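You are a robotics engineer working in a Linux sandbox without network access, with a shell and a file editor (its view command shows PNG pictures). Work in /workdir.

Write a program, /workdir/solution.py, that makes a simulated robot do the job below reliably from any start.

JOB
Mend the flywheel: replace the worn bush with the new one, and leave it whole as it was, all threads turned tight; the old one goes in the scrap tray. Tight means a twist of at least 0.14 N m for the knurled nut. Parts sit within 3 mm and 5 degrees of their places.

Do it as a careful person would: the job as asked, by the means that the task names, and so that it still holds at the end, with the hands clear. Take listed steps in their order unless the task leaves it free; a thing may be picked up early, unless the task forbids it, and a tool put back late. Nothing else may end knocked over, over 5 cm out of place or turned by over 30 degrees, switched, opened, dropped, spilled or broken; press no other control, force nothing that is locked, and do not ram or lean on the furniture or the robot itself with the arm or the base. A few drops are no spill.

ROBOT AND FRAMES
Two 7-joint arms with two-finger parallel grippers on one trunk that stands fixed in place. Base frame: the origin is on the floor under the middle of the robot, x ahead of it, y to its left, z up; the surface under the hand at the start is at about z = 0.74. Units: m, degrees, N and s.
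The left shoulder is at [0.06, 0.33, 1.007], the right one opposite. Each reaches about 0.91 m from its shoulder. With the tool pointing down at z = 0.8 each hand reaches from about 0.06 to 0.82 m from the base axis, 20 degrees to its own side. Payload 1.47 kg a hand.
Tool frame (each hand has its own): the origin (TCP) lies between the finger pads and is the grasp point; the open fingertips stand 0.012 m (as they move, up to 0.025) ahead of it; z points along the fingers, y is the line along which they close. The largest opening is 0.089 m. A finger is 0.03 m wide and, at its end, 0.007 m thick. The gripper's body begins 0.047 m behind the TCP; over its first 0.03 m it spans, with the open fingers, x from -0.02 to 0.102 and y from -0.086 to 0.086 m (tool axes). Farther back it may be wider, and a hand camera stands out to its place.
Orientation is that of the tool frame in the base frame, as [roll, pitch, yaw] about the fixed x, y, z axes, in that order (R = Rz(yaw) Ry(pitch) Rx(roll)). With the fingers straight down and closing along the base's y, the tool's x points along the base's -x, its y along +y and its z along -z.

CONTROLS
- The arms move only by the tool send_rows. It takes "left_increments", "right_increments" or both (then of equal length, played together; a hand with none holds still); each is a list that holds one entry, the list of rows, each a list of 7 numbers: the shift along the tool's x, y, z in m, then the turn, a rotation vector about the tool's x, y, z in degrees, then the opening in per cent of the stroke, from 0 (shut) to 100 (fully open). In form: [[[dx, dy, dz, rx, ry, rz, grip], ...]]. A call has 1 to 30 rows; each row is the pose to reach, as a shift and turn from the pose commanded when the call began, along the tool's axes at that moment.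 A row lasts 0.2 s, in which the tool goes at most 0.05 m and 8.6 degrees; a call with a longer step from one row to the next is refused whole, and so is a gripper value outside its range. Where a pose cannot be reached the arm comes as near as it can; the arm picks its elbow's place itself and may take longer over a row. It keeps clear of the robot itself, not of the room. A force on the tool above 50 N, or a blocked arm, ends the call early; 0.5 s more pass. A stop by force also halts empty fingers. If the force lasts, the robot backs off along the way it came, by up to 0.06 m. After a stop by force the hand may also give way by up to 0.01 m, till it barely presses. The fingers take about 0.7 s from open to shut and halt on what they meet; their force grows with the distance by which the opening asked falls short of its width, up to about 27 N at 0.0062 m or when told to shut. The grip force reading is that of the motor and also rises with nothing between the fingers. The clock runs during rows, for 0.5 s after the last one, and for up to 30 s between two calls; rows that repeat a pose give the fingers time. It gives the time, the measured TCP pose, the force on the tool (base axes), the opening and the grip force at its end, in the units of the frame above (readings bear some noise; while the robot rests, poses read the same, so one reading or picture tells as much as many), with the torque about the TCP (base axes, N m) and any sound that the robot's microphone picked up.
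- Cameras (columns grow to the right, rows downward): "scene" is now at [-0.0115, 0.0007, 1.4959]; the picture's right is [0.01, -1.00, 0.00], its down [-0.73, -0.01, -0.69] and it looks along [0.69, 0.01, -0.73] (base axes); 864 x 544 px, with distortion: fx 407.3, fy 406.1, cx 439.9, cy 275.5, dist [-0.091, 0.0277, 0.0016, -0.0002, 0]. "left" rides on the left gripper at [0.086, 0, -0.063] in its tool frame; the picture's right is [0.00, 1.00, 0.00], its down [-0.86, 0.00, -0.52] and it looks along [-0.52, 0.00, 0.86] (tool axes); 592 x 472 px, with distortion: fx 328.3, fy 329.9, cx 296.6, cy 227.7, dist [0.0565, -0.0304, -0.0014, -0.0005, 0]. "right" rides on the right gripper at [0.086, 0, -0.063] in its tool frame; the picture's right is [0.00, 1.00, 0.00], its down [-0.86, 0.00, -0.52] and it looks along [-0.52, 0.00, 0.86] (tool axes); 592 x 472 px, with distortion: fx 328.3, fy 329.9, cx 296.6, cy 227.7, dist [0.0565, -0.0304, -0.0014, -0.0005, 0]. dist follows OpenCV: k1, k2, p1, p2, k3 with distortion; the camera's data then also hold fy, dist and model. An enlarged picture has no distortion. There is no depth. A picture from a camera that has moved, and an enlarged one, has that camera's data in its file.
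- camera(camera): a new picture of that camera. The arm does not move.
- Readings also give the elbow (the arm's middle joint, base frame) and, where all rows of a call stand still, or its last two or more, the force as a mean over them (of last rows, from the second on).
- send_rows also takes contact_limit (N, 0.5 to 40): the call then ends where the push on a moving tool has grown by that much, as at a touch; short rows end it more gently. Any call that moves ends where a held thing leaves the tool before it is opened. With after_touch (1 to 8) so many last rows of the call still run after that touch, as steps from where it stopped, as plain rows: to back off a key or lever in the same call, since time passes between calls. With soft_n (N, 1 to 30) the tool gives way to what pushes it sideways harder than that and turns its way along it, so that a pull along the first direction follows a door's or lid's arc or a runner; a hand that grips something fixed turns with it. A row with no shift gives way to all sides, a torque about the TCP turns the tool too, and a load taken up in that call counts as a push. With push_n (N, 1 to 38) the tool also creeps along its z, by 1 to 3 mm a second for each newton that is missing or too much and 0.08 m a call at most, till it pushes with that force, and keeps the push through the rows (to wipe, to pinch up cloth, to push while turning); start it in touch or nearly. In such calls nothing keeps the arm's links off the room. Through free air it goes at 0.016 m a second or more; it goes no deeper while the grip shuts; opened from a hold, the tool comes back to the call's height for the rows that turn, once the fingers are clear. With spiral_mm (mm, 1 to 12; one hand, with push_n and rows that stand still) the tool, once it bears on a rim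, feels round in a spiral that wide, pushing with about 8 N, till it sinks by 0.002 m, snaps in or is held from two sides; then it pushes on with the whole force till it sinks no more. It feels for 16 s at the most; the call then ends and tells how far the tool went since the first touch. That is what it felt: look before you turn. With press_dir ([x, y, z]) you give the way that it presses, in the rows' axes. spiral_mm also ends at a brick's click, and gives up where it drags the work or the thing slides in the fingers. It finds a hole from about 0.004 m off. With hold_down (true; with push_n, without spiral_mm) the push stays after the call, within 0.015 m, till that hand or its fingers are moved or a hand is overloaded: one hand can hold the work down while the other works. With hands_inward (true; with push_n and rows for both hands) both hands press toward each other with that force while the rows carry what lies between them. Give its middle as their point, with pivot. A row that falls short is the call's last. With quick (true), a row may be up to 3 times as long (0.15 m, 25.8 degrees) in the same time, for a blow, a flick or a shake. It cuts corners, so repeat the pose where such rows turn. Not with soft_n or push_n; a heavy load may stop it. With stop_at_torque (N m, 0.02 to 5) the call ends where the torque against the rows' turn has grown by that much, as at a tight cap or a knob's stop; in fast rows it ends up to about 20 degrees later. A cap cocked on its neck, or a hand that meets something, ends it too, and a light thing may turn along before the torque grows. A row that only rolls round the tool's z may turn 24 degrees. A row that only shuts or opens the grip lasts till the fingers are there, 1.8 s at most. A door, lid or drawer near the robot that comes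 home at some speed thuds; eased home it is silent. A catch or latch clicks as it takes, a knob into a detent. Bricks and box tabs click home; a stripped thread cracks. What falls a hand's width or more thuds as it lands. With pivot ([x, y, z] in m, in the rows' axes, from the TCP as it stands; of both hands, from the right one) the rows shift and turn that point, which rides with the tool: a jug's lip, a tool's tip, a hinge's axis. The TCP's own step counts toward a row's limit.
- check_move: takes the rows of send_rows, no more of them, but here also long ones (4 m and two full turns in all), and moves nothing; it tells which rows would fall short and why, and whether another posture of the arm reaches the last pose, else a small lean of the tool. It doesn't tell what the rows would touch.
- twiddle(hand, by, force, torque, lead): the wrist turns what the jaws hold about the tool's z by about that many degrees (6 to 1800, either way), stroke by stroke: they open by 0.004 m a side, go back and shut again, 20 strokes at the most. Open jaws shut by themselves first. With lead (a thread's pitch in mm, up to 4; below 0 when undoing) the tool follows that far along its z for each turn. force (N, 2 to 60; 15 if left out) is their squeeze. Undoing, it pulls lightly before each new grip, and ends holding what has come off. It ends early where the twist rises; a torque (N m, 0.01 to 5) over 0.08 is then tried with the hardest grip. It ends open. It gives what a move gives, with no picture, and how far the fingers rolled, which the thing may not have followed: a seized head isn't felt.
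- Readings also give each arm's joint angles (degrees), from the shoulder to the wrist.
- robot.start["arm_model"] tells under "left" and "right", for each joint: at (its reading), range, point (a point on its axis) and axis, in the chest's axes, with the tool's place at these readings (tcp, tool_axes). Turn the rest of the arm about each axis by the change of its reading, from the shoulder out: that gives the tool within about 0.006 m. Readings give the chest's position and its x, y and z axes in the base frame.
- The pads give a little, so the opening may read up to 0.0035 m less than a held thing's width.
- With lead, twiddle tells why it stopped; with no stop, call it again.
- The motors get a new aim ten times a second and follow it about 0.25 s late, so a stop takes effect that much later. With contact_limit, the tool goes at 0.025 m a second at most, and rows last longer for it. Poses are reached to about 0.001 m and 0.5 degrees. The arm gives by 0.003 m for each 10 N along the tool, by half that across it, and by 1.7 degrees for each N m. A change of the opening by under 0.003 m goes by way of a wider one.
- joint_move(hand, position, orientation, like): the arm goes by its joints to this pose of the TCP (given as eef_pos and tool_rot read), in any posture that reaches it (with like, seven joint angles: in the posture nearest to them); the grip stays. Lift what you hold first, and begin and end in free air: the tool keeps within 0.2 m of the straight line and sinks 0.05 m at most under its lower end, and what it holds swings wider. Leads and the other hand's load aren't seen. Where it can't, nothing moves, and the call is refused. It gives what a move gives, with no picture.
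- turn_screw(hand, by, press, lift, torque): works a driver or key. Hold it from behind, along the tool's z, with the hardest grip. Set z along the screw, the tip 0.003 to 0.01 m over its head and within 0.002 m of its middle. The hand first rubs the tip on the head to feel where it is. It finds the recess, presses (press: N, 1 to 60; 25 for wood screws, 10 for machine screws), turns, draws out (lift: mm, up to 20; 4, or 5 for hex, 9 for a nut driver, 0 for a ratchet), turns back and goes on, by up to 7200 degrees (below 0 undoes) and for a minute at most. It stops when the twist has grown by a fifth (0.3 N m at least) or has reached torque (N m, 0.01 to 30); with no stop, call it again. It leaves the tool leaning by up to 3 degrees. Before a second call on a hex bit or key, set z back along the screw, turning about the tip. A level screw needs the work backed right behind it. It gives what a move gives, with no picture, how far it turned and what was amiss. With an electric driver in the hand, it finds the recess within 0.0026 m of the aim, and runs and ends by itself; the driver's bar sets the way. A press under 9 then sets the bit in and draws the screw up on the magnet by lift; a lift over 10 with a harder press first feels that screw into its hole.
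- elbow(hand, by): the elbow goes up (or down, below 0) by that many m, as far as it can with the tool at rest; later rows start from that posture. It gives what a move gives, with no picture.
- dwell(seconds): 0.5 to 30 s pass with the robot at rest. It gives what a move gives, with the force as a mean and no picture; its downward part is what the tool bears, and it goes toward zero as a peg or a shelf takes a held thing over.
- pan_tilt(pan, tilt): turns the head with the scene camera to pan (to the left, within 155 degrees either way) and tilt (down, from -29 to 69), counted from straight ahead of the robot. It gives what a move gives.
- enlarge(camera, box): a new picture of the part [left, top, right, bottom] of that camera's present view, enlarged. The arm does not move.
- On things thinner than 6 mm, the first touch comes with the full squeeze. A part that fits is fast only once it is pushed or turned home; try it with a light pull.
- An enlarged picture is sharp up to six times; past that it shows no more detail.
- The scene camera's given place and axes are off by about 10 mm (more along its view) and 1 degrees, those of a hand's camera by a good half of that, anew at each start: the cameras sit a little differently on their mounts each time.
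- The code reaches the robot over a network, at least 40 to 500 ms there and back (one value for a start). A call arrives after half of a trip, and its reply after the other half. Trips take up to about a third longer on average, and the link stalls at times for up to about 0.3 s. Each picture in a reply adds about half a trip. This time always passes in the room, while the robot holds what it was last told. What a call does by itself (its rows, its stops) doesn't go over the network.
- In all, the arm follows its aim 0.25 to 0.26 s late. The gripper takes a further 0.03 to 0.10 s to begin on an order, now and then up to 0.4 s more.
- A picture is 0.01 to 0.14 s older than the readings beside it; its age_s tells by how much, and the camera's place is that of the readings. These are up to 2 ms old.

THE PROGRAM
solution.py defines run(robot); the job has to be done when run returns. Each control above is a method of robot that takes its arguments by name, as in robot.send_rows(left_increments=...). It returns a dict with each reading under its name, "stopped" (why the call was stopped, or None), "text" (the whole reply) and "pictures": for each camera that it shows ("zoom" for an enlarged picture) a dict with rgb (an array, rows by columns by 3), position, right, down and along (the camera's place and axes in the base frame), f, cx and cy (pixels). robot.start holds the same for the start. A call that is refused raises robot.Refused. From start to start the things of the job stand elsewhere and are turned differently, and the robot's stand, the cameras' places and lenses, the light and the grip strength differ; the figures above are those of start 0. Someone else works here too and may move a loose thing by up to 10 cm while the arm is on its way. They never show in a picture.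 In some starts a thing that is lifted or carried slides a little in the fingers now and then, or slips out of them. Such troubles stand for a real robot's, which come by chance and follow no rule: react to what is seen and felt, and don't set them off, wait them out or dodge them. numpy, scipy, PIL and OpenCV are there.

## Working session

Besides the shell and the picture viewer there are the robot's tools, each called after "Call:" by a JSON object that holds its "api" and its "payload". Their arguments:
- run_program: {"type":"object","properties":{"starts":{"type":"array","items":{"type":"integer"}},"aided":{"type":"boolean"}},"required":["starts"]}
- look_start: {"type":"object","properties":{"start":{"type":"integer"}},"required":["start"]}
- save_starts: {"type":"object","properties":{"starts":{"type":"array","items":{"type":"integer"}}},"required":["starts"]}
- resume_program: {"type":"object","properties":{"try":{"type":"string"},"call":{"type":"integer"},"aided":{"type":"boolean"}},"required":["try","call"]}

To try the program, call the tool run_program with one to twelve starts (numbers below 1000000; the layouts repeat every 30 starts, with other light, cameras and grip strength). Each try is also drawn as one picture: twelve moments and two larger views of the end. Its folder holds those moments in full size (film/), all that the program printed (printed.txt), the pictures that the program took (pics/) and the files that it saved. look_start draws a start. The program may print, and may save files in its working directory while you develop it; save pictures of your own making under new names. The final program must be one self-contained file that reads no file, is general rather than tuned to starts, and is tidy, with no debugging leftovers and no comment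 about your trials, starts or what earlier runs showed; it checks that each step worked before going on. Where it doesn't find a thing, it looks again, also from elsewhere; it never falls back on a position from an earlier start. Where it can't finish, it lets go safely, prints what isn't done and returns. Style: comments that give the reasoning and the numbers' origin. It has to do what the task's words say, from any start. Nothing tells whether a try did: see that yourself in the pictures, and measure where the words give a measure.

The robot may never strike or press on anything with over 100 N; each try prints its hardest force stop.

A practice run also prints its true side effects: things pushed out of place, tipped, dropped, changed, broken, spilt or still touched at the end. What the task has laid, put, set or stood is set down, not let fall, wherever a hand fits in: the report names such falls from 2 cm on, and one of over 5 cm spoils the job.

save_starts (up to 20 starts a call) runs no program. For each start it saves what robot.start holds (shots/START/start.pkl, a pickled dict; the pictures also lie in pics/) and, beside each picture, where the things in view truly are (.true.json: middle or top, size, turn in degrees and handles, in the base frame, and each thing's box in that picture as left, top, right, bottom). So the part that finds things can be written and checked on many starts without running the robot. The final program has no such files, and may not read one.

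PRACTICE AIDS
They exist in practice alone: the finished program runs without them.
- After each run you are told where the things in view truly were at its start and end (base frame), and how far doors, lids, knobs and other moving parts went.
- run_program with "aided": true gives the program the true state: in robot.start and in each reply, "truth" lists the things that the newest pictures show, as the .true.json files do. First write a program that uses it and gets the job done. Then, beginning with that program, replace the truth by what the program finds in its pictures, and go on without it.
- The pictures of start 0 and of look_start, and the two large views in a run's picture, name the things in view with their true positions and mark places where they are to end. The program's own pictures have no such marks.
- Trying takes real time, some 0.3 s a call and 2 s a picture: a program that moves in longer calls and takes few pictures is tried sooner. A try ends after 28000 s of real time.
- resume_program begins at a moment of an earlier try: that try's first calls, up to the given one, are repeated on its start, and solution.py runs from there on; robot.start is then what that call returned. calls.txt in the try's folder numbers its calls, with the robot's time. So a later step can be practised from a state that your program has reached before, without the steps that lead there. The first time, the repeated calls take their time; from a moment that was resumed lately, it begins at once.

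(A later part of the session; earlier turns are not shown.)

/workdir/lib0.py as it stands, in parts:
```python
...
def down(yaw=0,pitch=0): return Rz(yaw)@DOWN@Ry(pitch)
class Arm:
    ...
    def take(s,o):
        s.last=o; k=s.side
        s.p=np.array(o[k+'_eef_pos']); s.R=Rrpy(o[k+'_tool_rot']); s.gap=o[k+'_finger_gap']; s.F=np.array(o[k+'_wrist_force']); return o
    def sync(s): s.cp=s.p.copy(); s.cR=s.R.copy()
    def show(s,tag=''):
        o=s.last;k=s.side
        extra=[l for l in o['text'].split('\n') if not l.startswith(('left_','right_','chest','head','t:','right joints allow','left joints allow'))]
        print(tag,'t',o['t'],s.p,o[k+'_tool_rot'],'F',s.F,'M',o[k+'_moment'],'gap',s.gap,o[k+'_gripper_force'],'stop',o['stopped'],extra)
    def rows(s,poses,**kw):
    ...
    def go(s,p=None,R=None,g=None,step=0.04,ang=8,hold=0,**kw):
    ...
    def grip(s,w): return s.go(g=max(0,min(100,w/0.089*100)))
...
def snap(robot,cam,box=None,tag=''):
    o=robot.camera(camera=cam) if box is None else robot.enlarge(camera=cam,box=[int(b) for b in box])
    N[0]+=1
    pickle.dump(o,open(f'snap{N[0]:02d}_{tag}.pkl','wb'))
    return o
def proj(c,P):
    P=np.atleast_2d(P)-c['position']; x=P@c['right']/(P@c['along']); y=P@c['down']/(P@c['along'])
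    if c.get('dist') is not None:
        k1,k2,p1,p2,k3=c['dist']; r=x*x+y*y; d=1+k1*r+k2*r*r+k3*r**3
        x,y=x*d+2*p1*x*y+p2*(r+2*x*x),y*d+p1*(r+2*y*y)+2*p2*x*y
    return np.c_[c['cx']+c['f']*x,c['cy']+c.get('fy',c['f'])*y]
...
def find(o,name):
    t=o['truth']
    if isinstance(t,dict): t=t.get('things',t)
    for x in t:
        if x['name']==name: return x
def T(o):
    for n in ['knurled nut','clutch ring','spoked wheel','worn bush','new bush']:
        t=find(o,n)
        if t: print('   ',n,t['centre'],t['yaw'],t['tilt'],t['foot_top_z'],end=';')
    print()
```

View /workdir/pics/a.png

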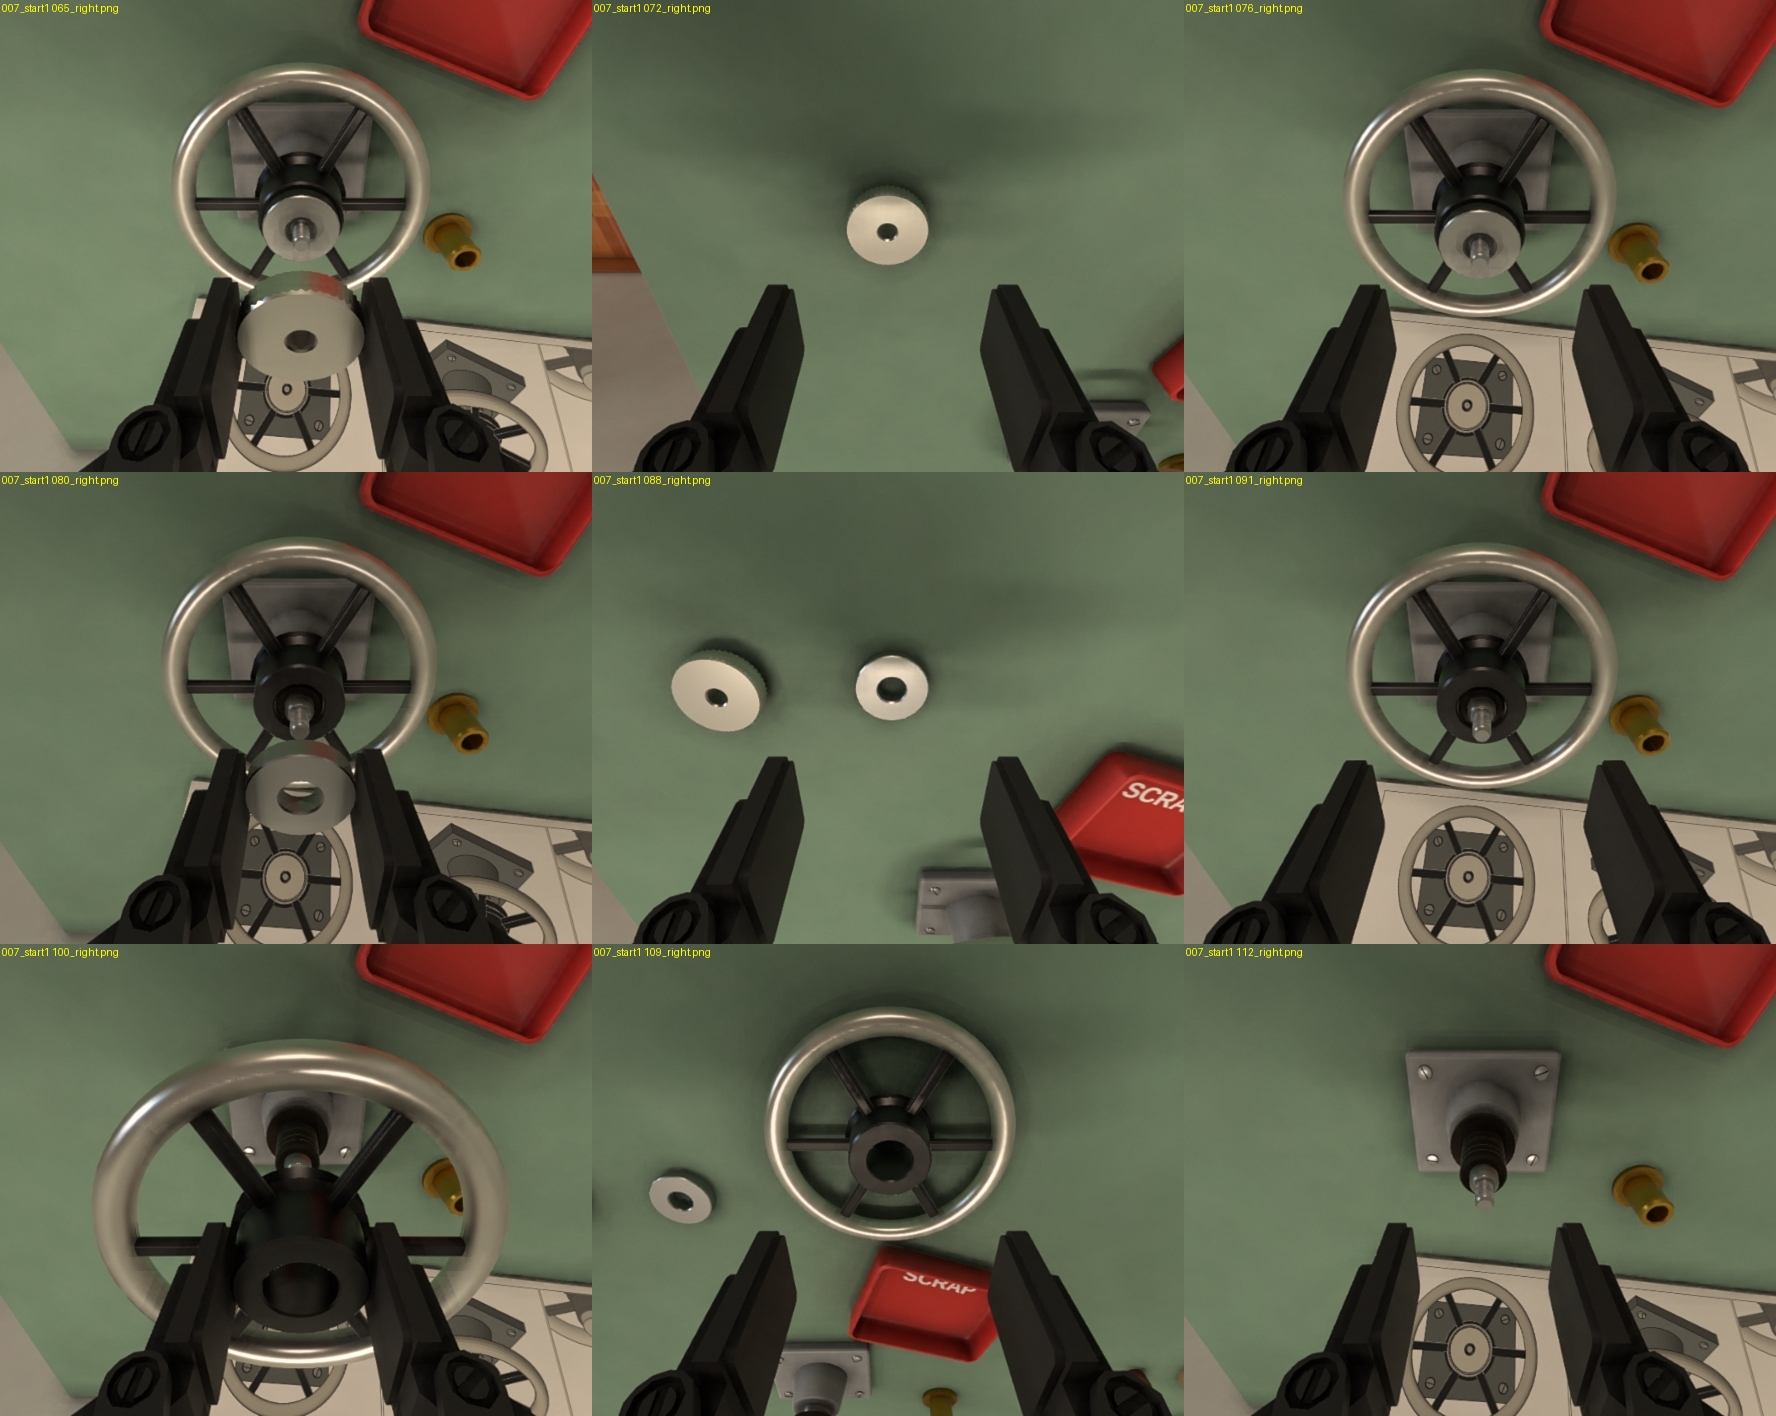

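View /workdir/pics/b.png

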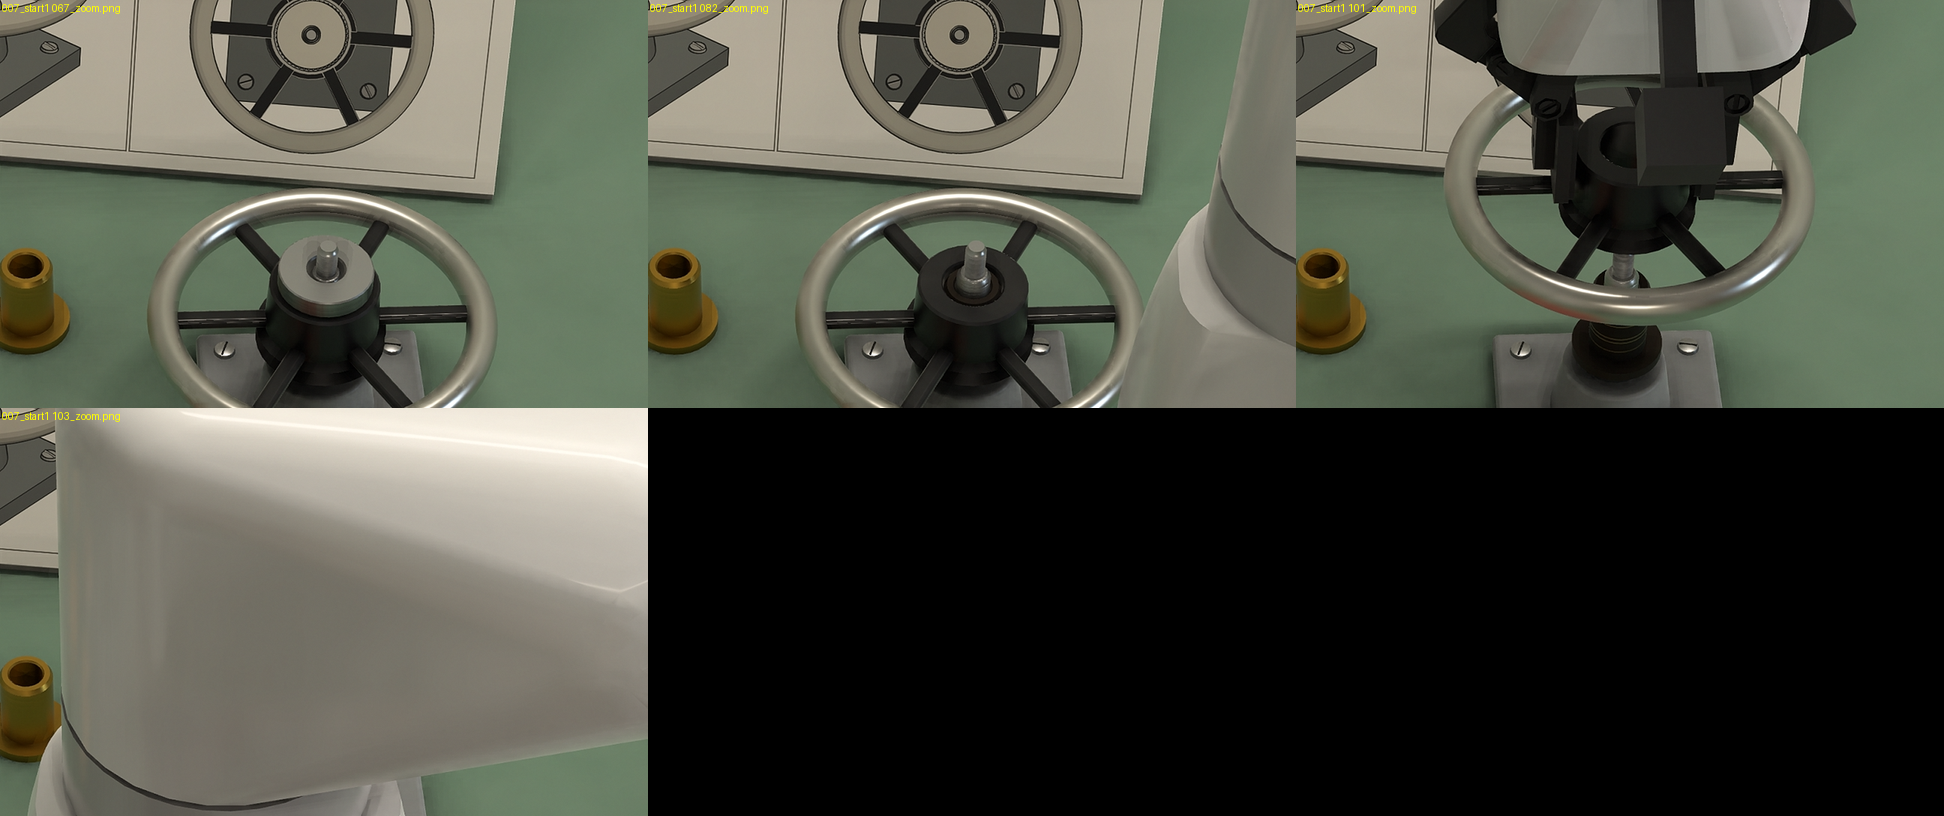

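```bash
cd /workdir; tail -2 runs/007_start1/calls.txt; python3 - <<'E'
s=open('lib0.py').read()
s=s.replace("'stop',o['stopped'],extra)","[e[:110] for e in extra])")
open('lib0.py','w').write(s)
E
cat lib0.py > solution.py; cat >> solution.py <<'E'
def run(robot):
    R=Arm(robot,'right'); L=Arm(robot,'left')
    w=np.array([0.617,-0.103,0.804])
    c=snap(robot,'scene')['pictures']['scene']; u,v=proj(c,w)[0]; box=[u-50,v-40,u+50,v+40]
    def W(z): return [w[0],w[1],z]
    R.go(W(0.822),step=0.01,hold=2); R.grip(0); R.show('worn grip')
    R.go(W(0.89),step=0.003,contact_limit=10); R.show(); snap(robot,'right',tag='wornheld')
    R.go([0.518,-0.009,0.89]); R.go([0.518,-0.009,0.80]); R.go([0.518,-0.009,0.775],step=0.001,contact_limit=3); R.show('worn down')
    R.grip(0.045); R.go([0.518,-0.009,0.86]); snap(robot,'right',tag='worntray')
    R.go([0.518,-0.009,0.89]);R.go(W(0.89)); snap(robot,'right',tag='spindle'); R.go([0.45,-0.3,0.89]);snap(robot,'scene',box,'spindle')
    R.go([0.673,0.011,0.89]); R.show(); R.go([0.673,0.011,0.83]); snap(robot,'right',tag='newtable'); R.go([0.673,0.011,0.778],step=0.01,hold=2); R.grip(0); R.show('new grip')
    R.go([0.673,0.011,0.89]); R.go(W(0.89),hold=2); T(snap(robot,'right',tag='newheld'))
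    R.go(W(0.815),step=0.0025,contact_limit=5); R.show('new down'); R.grip(0.045); R.go(W(0.89)); T(snap(robot,'right',tag='newon'))
    R.go([0.378,-0.041,0.89],g=75); R.go([0.378,-0.041,0.781],step=0.015,hold=2); R.grip(0); R.show('wheel grip')
    R.go([0.378,-0.041,0.89],step=0.02); R.go(W(0.89),step=0.02,hold=2); T(snap(robot,'right',tag='wheelheld'))
    R.go(W(0.82),step=0.0025,contact_limit=9); R.show('wheel on'); R.grip(0.065); R.go(W(0.89)); T(snap(robot,'right',tag='wheelon'))
    R.go([0.42,-0.17,0.89],g=60); R.go([0.42,-0.17,0.7655],step=0.015,hold=2); R.grip(0); R.show('ring grip')
    R.go([0.42,-0.17,0.87],step=0.02); R.go(W(0.87),step=0.02,hold=2); 
    R.go(W(0.84),step=0.001,contact_limit=4); R.show('ring on'); R.grip(0.06); R.go(W(0.89)); T(snap(robot,'right',tag='ringon'))
    R.go([0.42,-0.25,0.89],g=70); R.go([0.42,-0.25,0.767],step=0.015,hold=2); R.grip(0); R.show('nut grip')
    R.go([0.42,-0.25,0.875],step=0.02); R.go(W(0.875),step=0.02,hold=2); 
    R.go(W(0.855),step=0.001,contact_limit=4); R.show('nut on')
    for i in range(3):
        o=R.take(robot.twiddle(hand='right',by=1800,force=30,lead=1.25,torque=0.2)); R.sync(); R.show(); T(snap(robot,'right'))
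        if o['stopped']: break
    R.g=70; R.go(W(0.9))
E
```

```text
88 369.0 s send_rows
89 369.2 s camera
```

Call:
{"api": "resume_program", "payload": {"try": "007_start1", "call": 89, "aided": true}}

```text
start 1: the program ran to its end; ended at 631 s after 60 calls; force stops 0; side effects: none; picture: runs/008_start1/film.png
truly, at the start (base frame, m): new bush middle [0.673, 0.011, 0.757], turned 110.0 degrees; spoked wheel middle [0.617, -0.103, 0.804], turned -90.0 degrees; clutch ring middle [0.617, -0.103, 0.824], turned -90.0 degrees; knurled nut middle [0.617, -0.103, 0.836], turned -90.0 degrees; scrap top [0.518, -0.009, 0.744], turned 71.0 degrees; scrap tray middle [0.518, -0.009, 0.751], turned 71.0 degrees; form slice middle [0.519, 0.277, 0.75], turned -94.0 degrees; finial middle [0.627, 0.192, 0.751], turned -90.0 degrees; form slice middle [0.624, 0.277, 0.75], turned -87.0 degrees; form slice middle [0.514, 0.397, 0.75], turned -85.0 degrees; form slice middle [0.627, 0.397, 0.75], turned -93.0 degrees; form slice middle [0.736, 0.277, 0.75], turned -95.0 degrees
truly, at the end (base frame, m): new bush middle [0.617, -0.103, 0.802], turned 108.0 degrees; spoked wheel middle [0.618, -0.102, 0.804], turned -90.0 degrees; clutch ring middle [0.617, -0.103, 0.824], turned -90.0 degrees; knurled nut middle [0.617, -0.103, 0.836], turned -85.0 degrees; worn bush middle [0.519, -0.009, 0.761], turned -90.0 degrees; scrap top [0.518, -0.009, 0.744], turned 71.0 degrees; scrap tray middle [0.518, -0.009, 0.751], turned 71.0 degrees; flywheel leaflet middle [0.862, 0.003, 0.873], turned -98.0 degrees; finial middle [0.627, 0.192, 0.751], turned -90.0 degrees; form slice middle [0.514, 0.397, 0.75], turned -85.0 degrees; form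 slice middle [0.624, 0.277, 0.75], turned -87.0 degrees; form slice middle [0.519, 0.277, 0.75], turned -94.0 degrees; form slice middle [0.736, 0.277, 0.75], turned -95.0 degrees; form slice middle [0.627, 0.397, 0.75], turned -93.0 degrees
 0.779];    new bush [0.617, -0.103, 0.802] 108.0 0 [0.784, 0.819];
ring grip t 446.9 [ 0.4209 -0.1705  0.7662] [179.9, 0.1, -179.9] F [ 0.3  0.5 -0.2] M [0.0, 0.0, -0.02] gap 0.0358 27.7 []
ring on t 459.2 [ 0.6172 -0.1029  0.8461] [179.9, 0.1, -179.9] F [-0.2 -0.8  0.5] M [0.01, -0.03, -0.01] gap 0.0358 28.1 ['stopped in row 28 (right hand): the force on the tool changed by as much as was asked; the commanded pose now ']
    knurled nut [0.42, -0.25, 0.748] -90.0 0 [0.74, 0.756];    clutch ring [0.617, -0.103, 0.824] -90.0 0 [0.82, 0.828];    spoked wheel [0.618, -0.102, 0.804] -90.0 0 [0.788, 0.82];    worn bush [0.519, -0.009, 0.761] -90.0 0 [0.744, 0.779];    new bush [0.617, -0.103, 0.802] 108.0 0 [0.784, 0.819];
nut grip t 468.5 [ 0.4208 -0.2519  0.7669] [-180.0, 0.0, -179.9] F [-0.6 -0.2 -0.4] M [-0.02, 0.04, 0.0] gap 0.04 27.6 []
nut on t 478.2 [ 0.618  -0.1029  0.8627] [-180.0, 0.1, -179.9] F [ 0.7  0.5 -0.1] M [0.01, -0.05, 0.0] gap 0.04 27.5 ['stopped in row 16 (right hand): the force on the tool changed by as much as was asked; the commanded pose now ']
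 t 544.6 [ 0.6172 -0.1022  0.8594] [-179.5, 0.3, -130.0] F [0.5 1.3 0. ] M [0.03, 0.0, -0.03] gap 0.06 0.1 ['fingers rolled: 1210.0', 'strokes: 7']
    knurled nut [0.617, -0.103, 0.84] 141.0 0 [0.832, 0.848];    clutch ring [0.617, -0.103, 0.824] -90.0 0 [0.82, 0.828];    spoked wheel [0.618, -0.102, 0.804] -90.0 0 [0.788, 0.82];    worn bush [0.519, -0.009, 0.761] -90.0 0 [0.744, 0.779];    new bush [0.617, -0.103, 0.802] 108.0 0 [0.784, 0.819];
 t 607.4 [ 0.6165 -0.1025  0.8557] [-179.0, 0.0, -160.3] F [0.2 0.1 0.1] M [0.02, -0.02, -0.02] gap 0.06 0.0 ['fingers rolled: 930.0', 'strokes: 6']
    knurled nut [0.617, -0.103, 0.836] -69.0 0 [0.828, 0.844];    clutch ring [0.617, -0.103, 0.824] -90.0 0 [0.82, 0.828];    spoked wheel [0.618, -0.102, 0.804] -90.0 0 [0.788, 0.82];    worn bush [0.519, -0.009, 0.761] -90.0 0 [0.744, 0.779];    new bush [0.617, -0.103, 0.802] 108.0 0 [0.784, 0.819];
 t 629.2 [ 0.6166 -0.1025  0.8558] [179.2, -0.3, 6.3] F [-0.2 -0.2  1. ] M [0.0, 0.0, 0.0] gap 0.06 0.0 ['fingers rolled: 2.0', 'strokes: 2', 'stopped: the twist at the wrist rose to the torque asked for']
    knurled nut [0.617, -0.103, 0.836] -85.0 0 [0.828, 0.844];    clutch ring [0.617, -0.103, 0.824] -90.0 0 [0.82, 0.828];    spoked wheel [0.618, -0.102, 0.804] -90.0 0 [0.788, 0.82];    worn bush [0.519, -0.009, 0.761] -90.0 0 [0.744, 0.779];    new bush [0.617, -0.103, 0.802] 108.0 0 [0.784, 0.819];
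```

```bash
cd /workdir; grep -v '^    ' runs/008_start1/printed.txt | head -9 | cut -c1-170; cd runs/008_start1; python3 - <<'E'
import pickle,glob,cv2,numpy as np
I=[]
for t in ['wornheld','worntray','spindle','newtable','newheld','newon']:
    for f in sorted(glob.glob(f'snap*_{t}.pkl')):
        o=pickle.load(open(f,'rb')); p=list(o['pictures'].values())[0]['rgb']
        I.append(p[40:400,96:496] if p.shape[1]<600 else cv2.resize(p[:,130:734],(400,360)))
I.append(I[0]*0)
cv2.imwrite('/workdir/pics/a.png',np.vstack([np.hstack(I[:4]),np.hstack(I[4:8])])[...,::-1])
E
```

```text
worn grip t 373.4 [ 0.6162 -0.1028  0.8234] [179.9, 0.1, -179.8] F [-0.6 -0.4 -0.2] M [0.0, 0.02, -0.01] gap 0.0219 27.8 []
 t 378.8 [ 0.616  -0.1015  0.8909] [179.9, 0.1, -179.8] F [ 0.1 -0.5 -0.9] M [0.0, 0.01, 0.02] gap 0.0219 27.5 []
worn down t 386.6 [ 0.5182 -0.0097  0.7833] [179.9, 0.1, -179.8] F [0.8 0.4 0.3] M [-0.01, 0.0, 0.01] gap 0.0219 27.8 ['stopped in row 20 (right hand): the force on the t
 t 399.4 [0.6716 0.009  0.8914] [-180.0, 0.1, -179.9] F [0.5 0.  0.8] M [0.02, -0.01, -0.01] gap 0.0453 0.1 []
new grip t 404.6 [0.6727 0.0121 0.7783] [179.9, 0.1, -179.8] F [-0.3  0.5 -0.1] M [0.02, 0.03, -0.01] gap 0.0216 27.9 []
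new down t 415.3 [ 0.6169 -0.1029  0.8227] [179.9, 0.1, -179.8] F [-0.4 -0.9 -0.2] M [0.03, 0.04, 0.01] gap 0.0216 27.6 ['stopped in row 30 (right hand): the force on the
wheel grip t 425.0 [ 0.3779 -0.0409  0.7814] [180.0, 0.1, -179.9] F [ 0.  -0.2 -0.5] M [0.08, 0.02, -0.08] gap 0.0426 28.2 []
wheel on t 437.4 [ 0.617  -0.1026  0.8295] [-180.0, 0.1, -179.9] F [-0.7  0.2 -4.5] M [0.0, -0.01, -0.03] gap 0.0426 28.0 ['stopped in row 29 (right hand): the force on t
ring grip t 446.9 [ 0.4209 -0.1705  0.7662] [179.9, 0.1, -179.9] F [ 0.3  0.5 -0.2] M [0.0, 0.0, -0.02] gap 0.0358 27.7 []
```

View /workdir/pics/a.png

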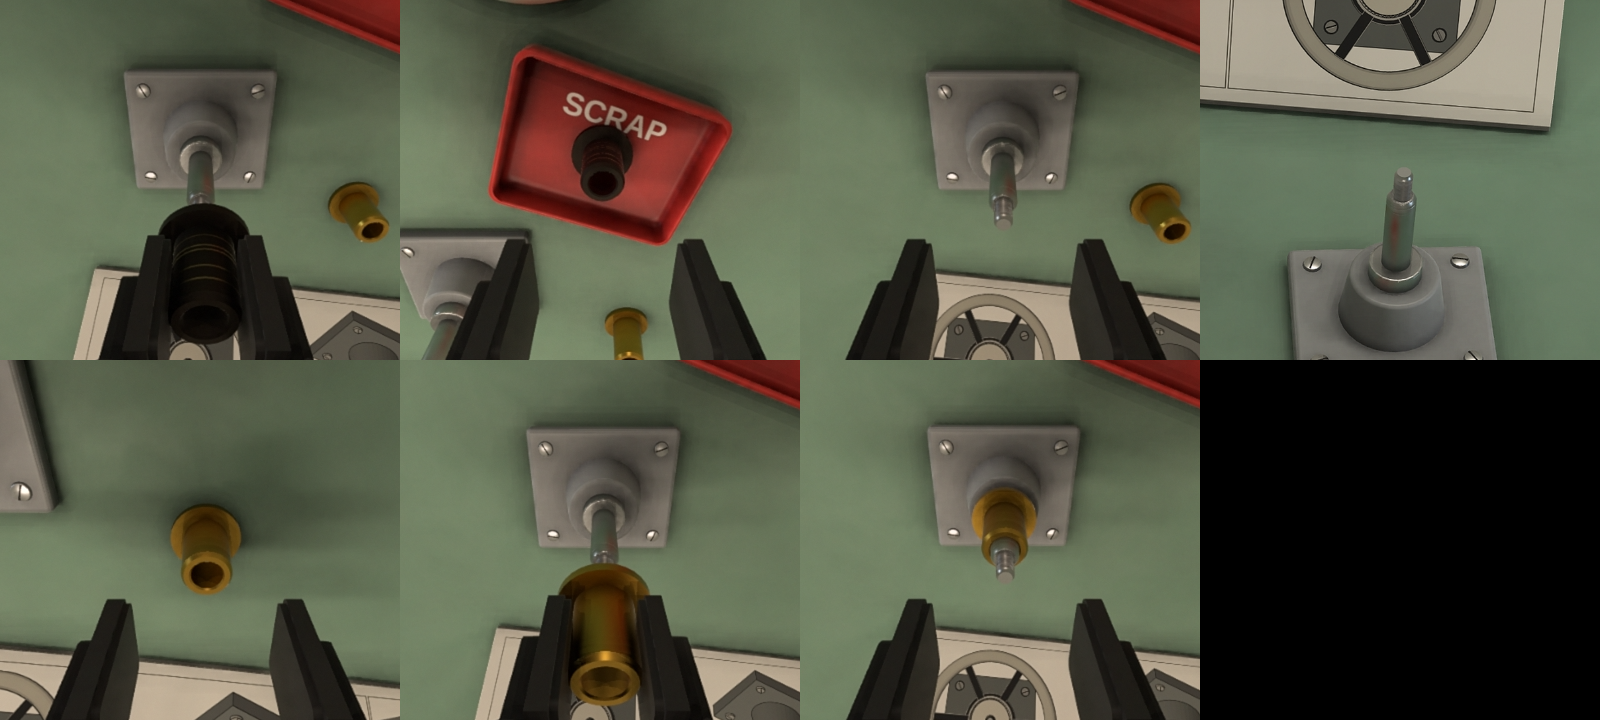

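```bash
cd /workdir; tail -8 runs/008_start1/calls.txt; cat lib0.py > solution.py; cat >> solution.py <<'E'
def run(robot):
    R=Arm(robot,'right'); L=Arm(robot,'left')
    w=np.array([0.617,-0.103,0.804])
    def W(z): return [w[0],w[1],z]
    R.go(W(0.856),down(0),hold=2); R.grip(0)
    for a in range(0,70,3):
        R.go(W(0.856),down(-a),hold=4); o=R.take(robot.dwell(seconds=1)); m=o['right_moment']; t=find(robot.camera(camera='right'),'knurled nut'); print(a,o['right_tool_rot'][2],m[2],t['yaw'],R.F,[l for l in o['text'].split('\n') if 'sound' in l or 'heard' in l])
E
```

```text
142 478.2 s send_rows
143 544.6 s twiddle
144 544.8 s camera
145 607.4 s twiddle
146 607.6 s camera
147 629.2 s twiddle
148 629.4 s camera
149 631.1 s send_rows
```

Call:
{"api": "resume_program", "payload": {"try": "008_start1", "call": 145, "aided": true}}

```text
start 1: the program ran to its end; ended at 687 s after 74 calls; force stops 0; side effects: bw nut is still touched; picture: runs/009_start1/film.png
truly, at the start (base frame, m): new bush middle [0.673, 0.011, 0.757], turned 110.0 degrees; spoked wheel middle [0.617, -0.103, 0.804], turned -90.0 degrees; clutch ring middle [0.617, -0.103, 0.824], turned -90.0 degrees; knurled nut middle [0.617, -0.103, 0.836], turned -90.0 degrees; scrap top [0.518, -0.009, 0.744], turned 71.0 degrees; scrap tray middle [0.518, -0.009, 0.751], turned 71.0 degrees; form slice middle [0.519, 0.277, 0.75], turned -94.0 degrees; finial middle [0.627, 0.192, 0.751], turned -90.0 degrees; form slice middle [0.624, 0.277, 0.75], turned -87.0 degrees; form slice middle [0.514, 0.397, 0.75], turned -85.0 degrees; form slice middle [0.627, 0.397, 0.75], turned -93.0 degrees; form slice middle [0.736, 0.277, 0.75], turned -95.0 degrees
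truly, at the end (base frame, m): new bush middle [0.617, -0.103, 0.802], turned 108.0 degrees; spoked wheel middle [0.618, -0.102, 0.804], turned -90.0 degrees; clutch ring middle [0.617, -0.103, 0.824], turned -90.0 degrees; knurled nut middle [0.617, -0.103, 0.836], turned -81.0 degrees; scrap top [0.518, -0.009, 0.744], turned 71.0 degrees; scrap tray middle [0.518, -0.009, 0.751], turned 71.0 degrees; flywheel leaflet middle [0.862, 0.003, 0.873], turned -98.0 degrees; finial middle [0.627, 0.192, 0.751], turned -90.0 degrees; form slice middle [0.514, 0.397, 0.75], turned -85.0 degrees; form slice middle [0.624, 0.277, 0.75], turned -87.0 degrees; form slice middle [0.519, 0.277, 0.75], turned -94.0 degrees; form slice middle [0.736, 0.277, 0.75], turned -95.0 degrees; form slice middle [0.627, 0.397, 0.75], turned -93.0 degrees
0 -179.6 0.02 -69.0 [-0.4  0.7  0.7] []
3 177.3 0.16 -73.0 [-0.7  1.  -0.8] []
6 174.5 0.13 -75.0 [0.6 0.8 0.8] []
9 171.4 0.23 -79.0 [-0.6  0.6  2.6] []
12 169.5 0.2 -81.0 [6.3 0.6 0. ] []
15 169.5 0.2 -81.0 [ 6.3 -0.3  0.9] []
18 169.5 0.23 -81.0 [7.1 1.1 0.3] []
21 169.5 0.25 -81.0 [10.3  1.9 -0.1] []
24 169.5 0.22 -81.0 [9.9 1.5 0. ] []
27 169.4 0.19 -81.0 [8.6 1.2 0.1] []
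30 169.4 0.18 -81.0 [9.3 1.6 0.6] []
33 169.4 0.16 -81.0 [9.8 1.3 0.7] []
36 169.4 0.16 -81.0 [9.3 1.1 0.6] []
39 169.1 0.21 -81.0 [9.7 1.1 0.9] []
42 169.1 0.21 -81.0 [9.5 1.4 0.3] []
45 169.1 0.17 -81.0 [9.1 1.7 1. ] []
48 169.0 0.14 -81.0 [9.6 1.7 0.7] []
51 169.0 0.08 -81.0 [9.  1.7 0.8] []
54 169.0 0.09 -81.0 [9.  1.4 0.5] []
57 169.0 0.13 -81.0 [9.3 1.8 1.2] []
60 169.0 0.13 -81.0 [9.3 1.2 0. ] []
63 169.0 0.16 -81.0 [9.2 1.2 0.6] []
66 169.0 0.16 -81.0 [9.3 1.  0.2] []
69 169.0 0.14 -81.0 [8.5 1.4 0.5] []
```

```bash
cd /workdir; cat lib0.py > solution.py; cat >> solution.py <<'E'
def run(robot):
    R=Arm(robot,'right'); L=Arm(robot,'left')
    w=np.array([0.617,-0.103,0.804])
    def W(z): return [w[0],w[1],z]
    print(robot.start['right_joint angles'])
    R.go(W(0.856),down(150),hold=2); R.grip(0)
    for a in list(range(0,36,3))+[40,45,50,60]:
        R.go(W(0.856),down(150-a),hold=4); tx=R.last['text']; o=R.take(robot.dwell(seconds=1)); m=o['right_moment']; t=find(robot.camera(camera='right'),'knurled nut'); print(a,o['right_tool_rot'][2],m[2],t['yaw'],R.F,o['right_joint angles'][6],[l for l in tx.split('\n') if not l.startswith(('left','right','chest','head','t:'))])
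    print(o['text'][-400:])
E
```

```text
(no output)
```

Call:
{"api": "resume_program", "payload": {"try": "008_start1", "call": 145, "aided": true}}

```text
start 1: the program ran to its end; ended at 675 s after 50 calls; force stops 0; side effects: bw nut is still touched; picture: runs/010_start1/film.png
truly, at the start (base frame, m): new bush middle [0.673, 0.011, 0.757], turned 110.0 degrees; spoked wheel middle [0.617, -0.103, 0.804], turned -90.0 degrees; clutch ring middle [0.617, -0.103, 0.824], turned -90.0 degrees; knurled nut middle [0.617, -0.103, 0.836], turned -90.0 degrees; scrap top [0.518, -0.009, 0.744], turned 71.0 degrees; scrap tray middle [0.518, -0.009, 0.751], turned 71.0 degrees; form slice middle [0.519, 0.277, 0.75], turned -94.0 degrees; finial middle [0.627, 0.192, 0.751], turned -90.0 degrees; form slice middle [0.624, 0.277, 0.75], turned -87.0 degrees; form slice middle [0.514, 0.397, 0.75], turned -85.0 degrees; form slice middle [0.627, 0.397, 0.75], turned -93.0 degrees; form slice middle [0.736, 0.277, 0.75], turned -95.0 degrees
truly, at the end (base frame, m): spoked wheel middle [0.618, -0.102, 0.804], turned -90.0 degrees; clutch ring middle [0.617, -0.103, 0.824], turned -90.0 degrees; knurled nut middle [0.617, -0.103, 0.836], turned -90.0 degrees; worn bush middle [0.519, -0.009, 0.761], turned -90.0 degrees; scrap top [0.518, -0.009, 0.744], turned 71.0 degrees; scrap tray middle [0.518, -0.009, 0.751], turned 71.0 degrees; flywheel leaflet middle [0.862, 0.003, 0.873], turned -98.0 degrees; finial middle [0.627, 0.192, 0.751], turned -90.0 degrees; form slice middle [0.514, 0.397, 0.75], turned -85.0 degrees; form slice middle [0.624, 0.277, 0.75], turned -87.0 degrees; form slice middle [0.519, 0.277, 0.75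], turned -94.0 degrees; form slice middle [0.736, 0.277, 0.75], turned -95.0 degrees; form slice middle [0.627, 0.397, 0.75], turned -93.0 degrees
[43.1, 34.2, -25.6, 92.0, 15.5, 57.5, 173.2]
0 -29.6 0.02 -69.0 [-0.4  0.6  0.6] 51.1 []
3 -32.4 0.15 -72.0 [-0.8  0.6 -0.8] 53.7 []
6 -35.4 0.12 -75.0 [0.5 0.3 0.8] 56.4 []
9 -38.4 0.2 -78.0 [-0.6  0.   2.5] 59.2 []
12 -41.4 0.18 -81.0 [ 0.  -0.5 -1. ] 62.0 []
15 -44.3 0.19 -84.0 [ 0.1 -0.1  1.1] 64.8 []
18 -47.3 0.24 -87.0 [ 0.6 -0.4 -0.2] 67.6 []
21 -50.3 0.23 -90.0 [-1.2  0.1 -0.1] 70.3 []
24 -53.0 0.35 -90.0 [ 0.5 -0.6  0.1] 72.9 []
27 -56.4 0.29 -90.0 [ 0.2 -0.1 -2.6] 76.0 []
30 -59.4 0.24 -90.0 [ 0.2  2.5 -5.4] 78.8 []
33 -62.5 0.15 -90.0 [ 0.6 -2.9 -2.7] 81.6 []
40 -69.5 0.04 -90.0 [ 0.1  1.9 -2.7] 88.4 []
45 -74.3 0.12 -90.0 [ 1.8  0.1 -2.2] 92.6 []
50 -78.5 0.56 -90.0 [ 2.1  1.8 -3.4] 96.6 []
60 -89.2 0.28 -90.0 [ 2.7  0.3 -2.5] 106.6 []
t_wrist_force: [2.7, 0.3, -2.5]
right_mean force: [2.95, -0.17, -2.76]
right_moment: [-0.02, -0.12, 0.28]
right_finger_gap: 0.0397
right_gripper_force: 28.2
right_joint angles: [32.2, 31.8, -12.4, 92.9, 7.8, 55.8, 106.6]
right_elbow: [0.2337, -0.2338, 1.2278]
chest position: [0.0003, -0.0001, 1.007]
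chest axes: [[1.0, 0.0, -0.0002], [0.0, 1.0, 0.0], [0.0002, 0.0, 1.0]]
head pan, tilt: [-1.2, 50.7]
```

```bash
cd /workdir; cat lib0.py > solution.py; cat >> solution.py <<'E'
class Lost(Exception): pass
def run(robot):
    R=Arm(robot,'right'); L=Arm(robot,'left')
    log=open('log.txt','w')
    import builtins
    def P(*a): builtins.print(*a,file=log); log.flush()
    K={}
    def look(cam,box=None,tag=''):
        o=snap(robot,cam,box,tag)
        for t in o['truth']:
            if t['name'] in ('knurled nut','clutch ring','spoked wheel','worn bush','new bush','scrap tray','flywheel leaflet'):
                n=t['name']
                if n not in K or np.linalg.norm(np.subtract(K[n]['centre'],t['centre']))>0.0015 or K[n]['tilt']!=t['tilt']: P('  ',tag,o['t'],n,t['centre'],t['yaw'],t['tilt'],'rel',np.round(np.array(t['centre'])-R.p,4),t['size'] if n not in K else '')
                K[n]=t
        return o
    def go(*a,**k):
        o=R.go(*a,**k)
        ex=[l for l in o['text'].split('\n') if not l.startswith(('left_','right_','chest','head','t:','right joints allow')) and 'as much as was asked' not in l]
        if ex:
            P('!!',o['t'],R.p,R.gap,o['stopped'],ex)
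            if o['stopped'] and 'as much' not in o['stopped']:
                look('right',tag='lost'); robot.dwell(seconds=2); look('right',tag='lost'); look('scene',tag='lost'); raise Lost
        return o
    def unwind():
        q=R.last['right_joint angles']; yaw=(R.last['right_tool_rot'][2]+360)%360-180
        if yaw>40 or (yaw>-40 and q[6]>0): yaw-=360
        for y in np.linspace(yaw,0,4)[1:]: go(R=down(y))
    L.go([0.25,0.45,1.1]); go([0.25,-0.45,1.1])
    c=look('scene',tag='survey')['pictures']['scene']; u,v=proj(c,[0.58,-0.03,0.74])[0]; look('scene',[u-180,v-113,u+180,v+113],'surveyz')
    w=np.array(K['spoked wheel']['centre'])
    def W(z,dx=0,dy=0): return [w[0]+dx,w[1]+dy,z]
    Z=[148,130,444,366]; ZH=[148,190,444,426]
    go(W(0.97,-0.08)); look('right',tag='cal')
    for (dx,dy,z,yaw) in [(-0.03,0.0,0.93,0),(-0.04,0.07,0.9,0),(0,-0.07,0.9,0),(0,0,0.856,0),(0,0,0.856,-90),(0,0,0.93,-90),(0,0,0.93,-179),(0,0,0.856,-179)]:
        go(W(max(z,0.89),dx,dy),down(yaw)); go(W(z,dx,dy),hold=2); look('right',tag='cal')
    go(W(0.856),down(-90)); go(W(0.856),down(0),g=70,hold=2)
    def pick(n,z,wd,tag):
        for k in range(3):
            p=K[n]['centre']; go([p[0],p[1],0.89],down(0),g=wd/0.089*100); go([p[0],p[1],z+0.055],hold=1); look('right',tag=tag+'hover')
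            if np.linalg.norm(np.subtract(p,K[n]['centre']))<0.002: break
        look('right',Z,tag=tag+'hoverz')
        go([p[0],p[1],z],step=0.01,hold=2); R.grip(0); P('grip',n,R.last['t'],R.gap,R.last['right_gripper_force'])
        if R.gap<0.01: look('right',tag='miss'); go(g=wd/0.089*100,hold=3); go([p[0],p[1],0.89]); look('scene',tag='miss'); return pick(n,z,wd,tag)
        go([p[0],p[1],0.89],step=0.008); look('right',ZH,tag=tag+'heldz')
    def put(p,z,wd,tag):
        go([p[0],p[1],0.89],step=0.025); look('right',tag=tag+'held'); go([p[0],p[1],z+0.015],step=0.02); go([p[0],p[1],z-0.01],step=0.0015,contact_limit=4); P('put',tag,R.last['t'],R.p); R.grip(wd); go([p[0],p[1],0.89]); look('right',tag=tag+'put')
    def fit(n,z,wd,tag,f=5):
        go(W(0.89),step=0.025,hold=2); look('right',ZH,tag=tag+'heldz'); d=np.array(K[n]['centre'])-R.p
        go(W(0.888,-d[0],-d[1]),hold=1); go(W(z-0.008,-d[0],-d[1]),step=0.003,contact_limit=f); P('fit',tag,R.last['t'],R.p,z)
        if wd: R.grip(wd); go(W(0.89)); look('right',tag=tag+'on')
    try:
        for i in range(8):
            o=R.take(robot.twiddle(hand='right',by=-1800,force=30,lead=-1.25,torque=0.6)); R.sync(); P(o['t'],R.p,o['stopped'],o['fingers rolled'] if 'fingers rolled' in o else list(o))
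            if o['stopped']: break
        R.g=0; go(W(0.89),step=0.008); look('right',ZH,tag='nutheldz'); unwind()
        put([0.36,-0.27],0.767,0.06,'nut')
        pick('clutch ring',0.8455,0.055,'ringsp'); put([0.36,-0.19],0.765,0.055,'ring')
        pick('spoked wheel',0.829,0.065,'wheelsp'); put([0.34,-0.06],0.781,0.065,'wheel')
        pick('worn bush',0.822,0.045,'wornsp'); put(K['scrap tray']['centre'],0.783,0.04,'worn')
        pick('new bush',0.778,0.05,'new'); fit('new bush',0.822,0.045,'new')
        pick('spoked wheel',0.781,0.065,'wheel'); fit('spoked wheel',0.829,0.065,'wheel',9)
        pick('clutch ring',0.7655,0.06,'ring'); fit('clutch ring',0.8455,0.055,'ring')
        pick('knurled nut',0.767,0.065,'nut'); fit('knurled nut',0.8627,0,'nut')
        for i in range(4):
            o=R.take(robot.twiddle(hand='right',by=1800,force=30,lead=1.25,torque=0.24)); R.sync(); P(o['t'],R.p,o['stopped'],o.get('fingers rolled'))
            if o['stopped']: break
        R.g=70; go(W(0.9)); look('right',tag='end'); P(K['knurled nut'],K['spoked wheel'])
    except Lost: print('lost')
E
```

```text
(no output)
```

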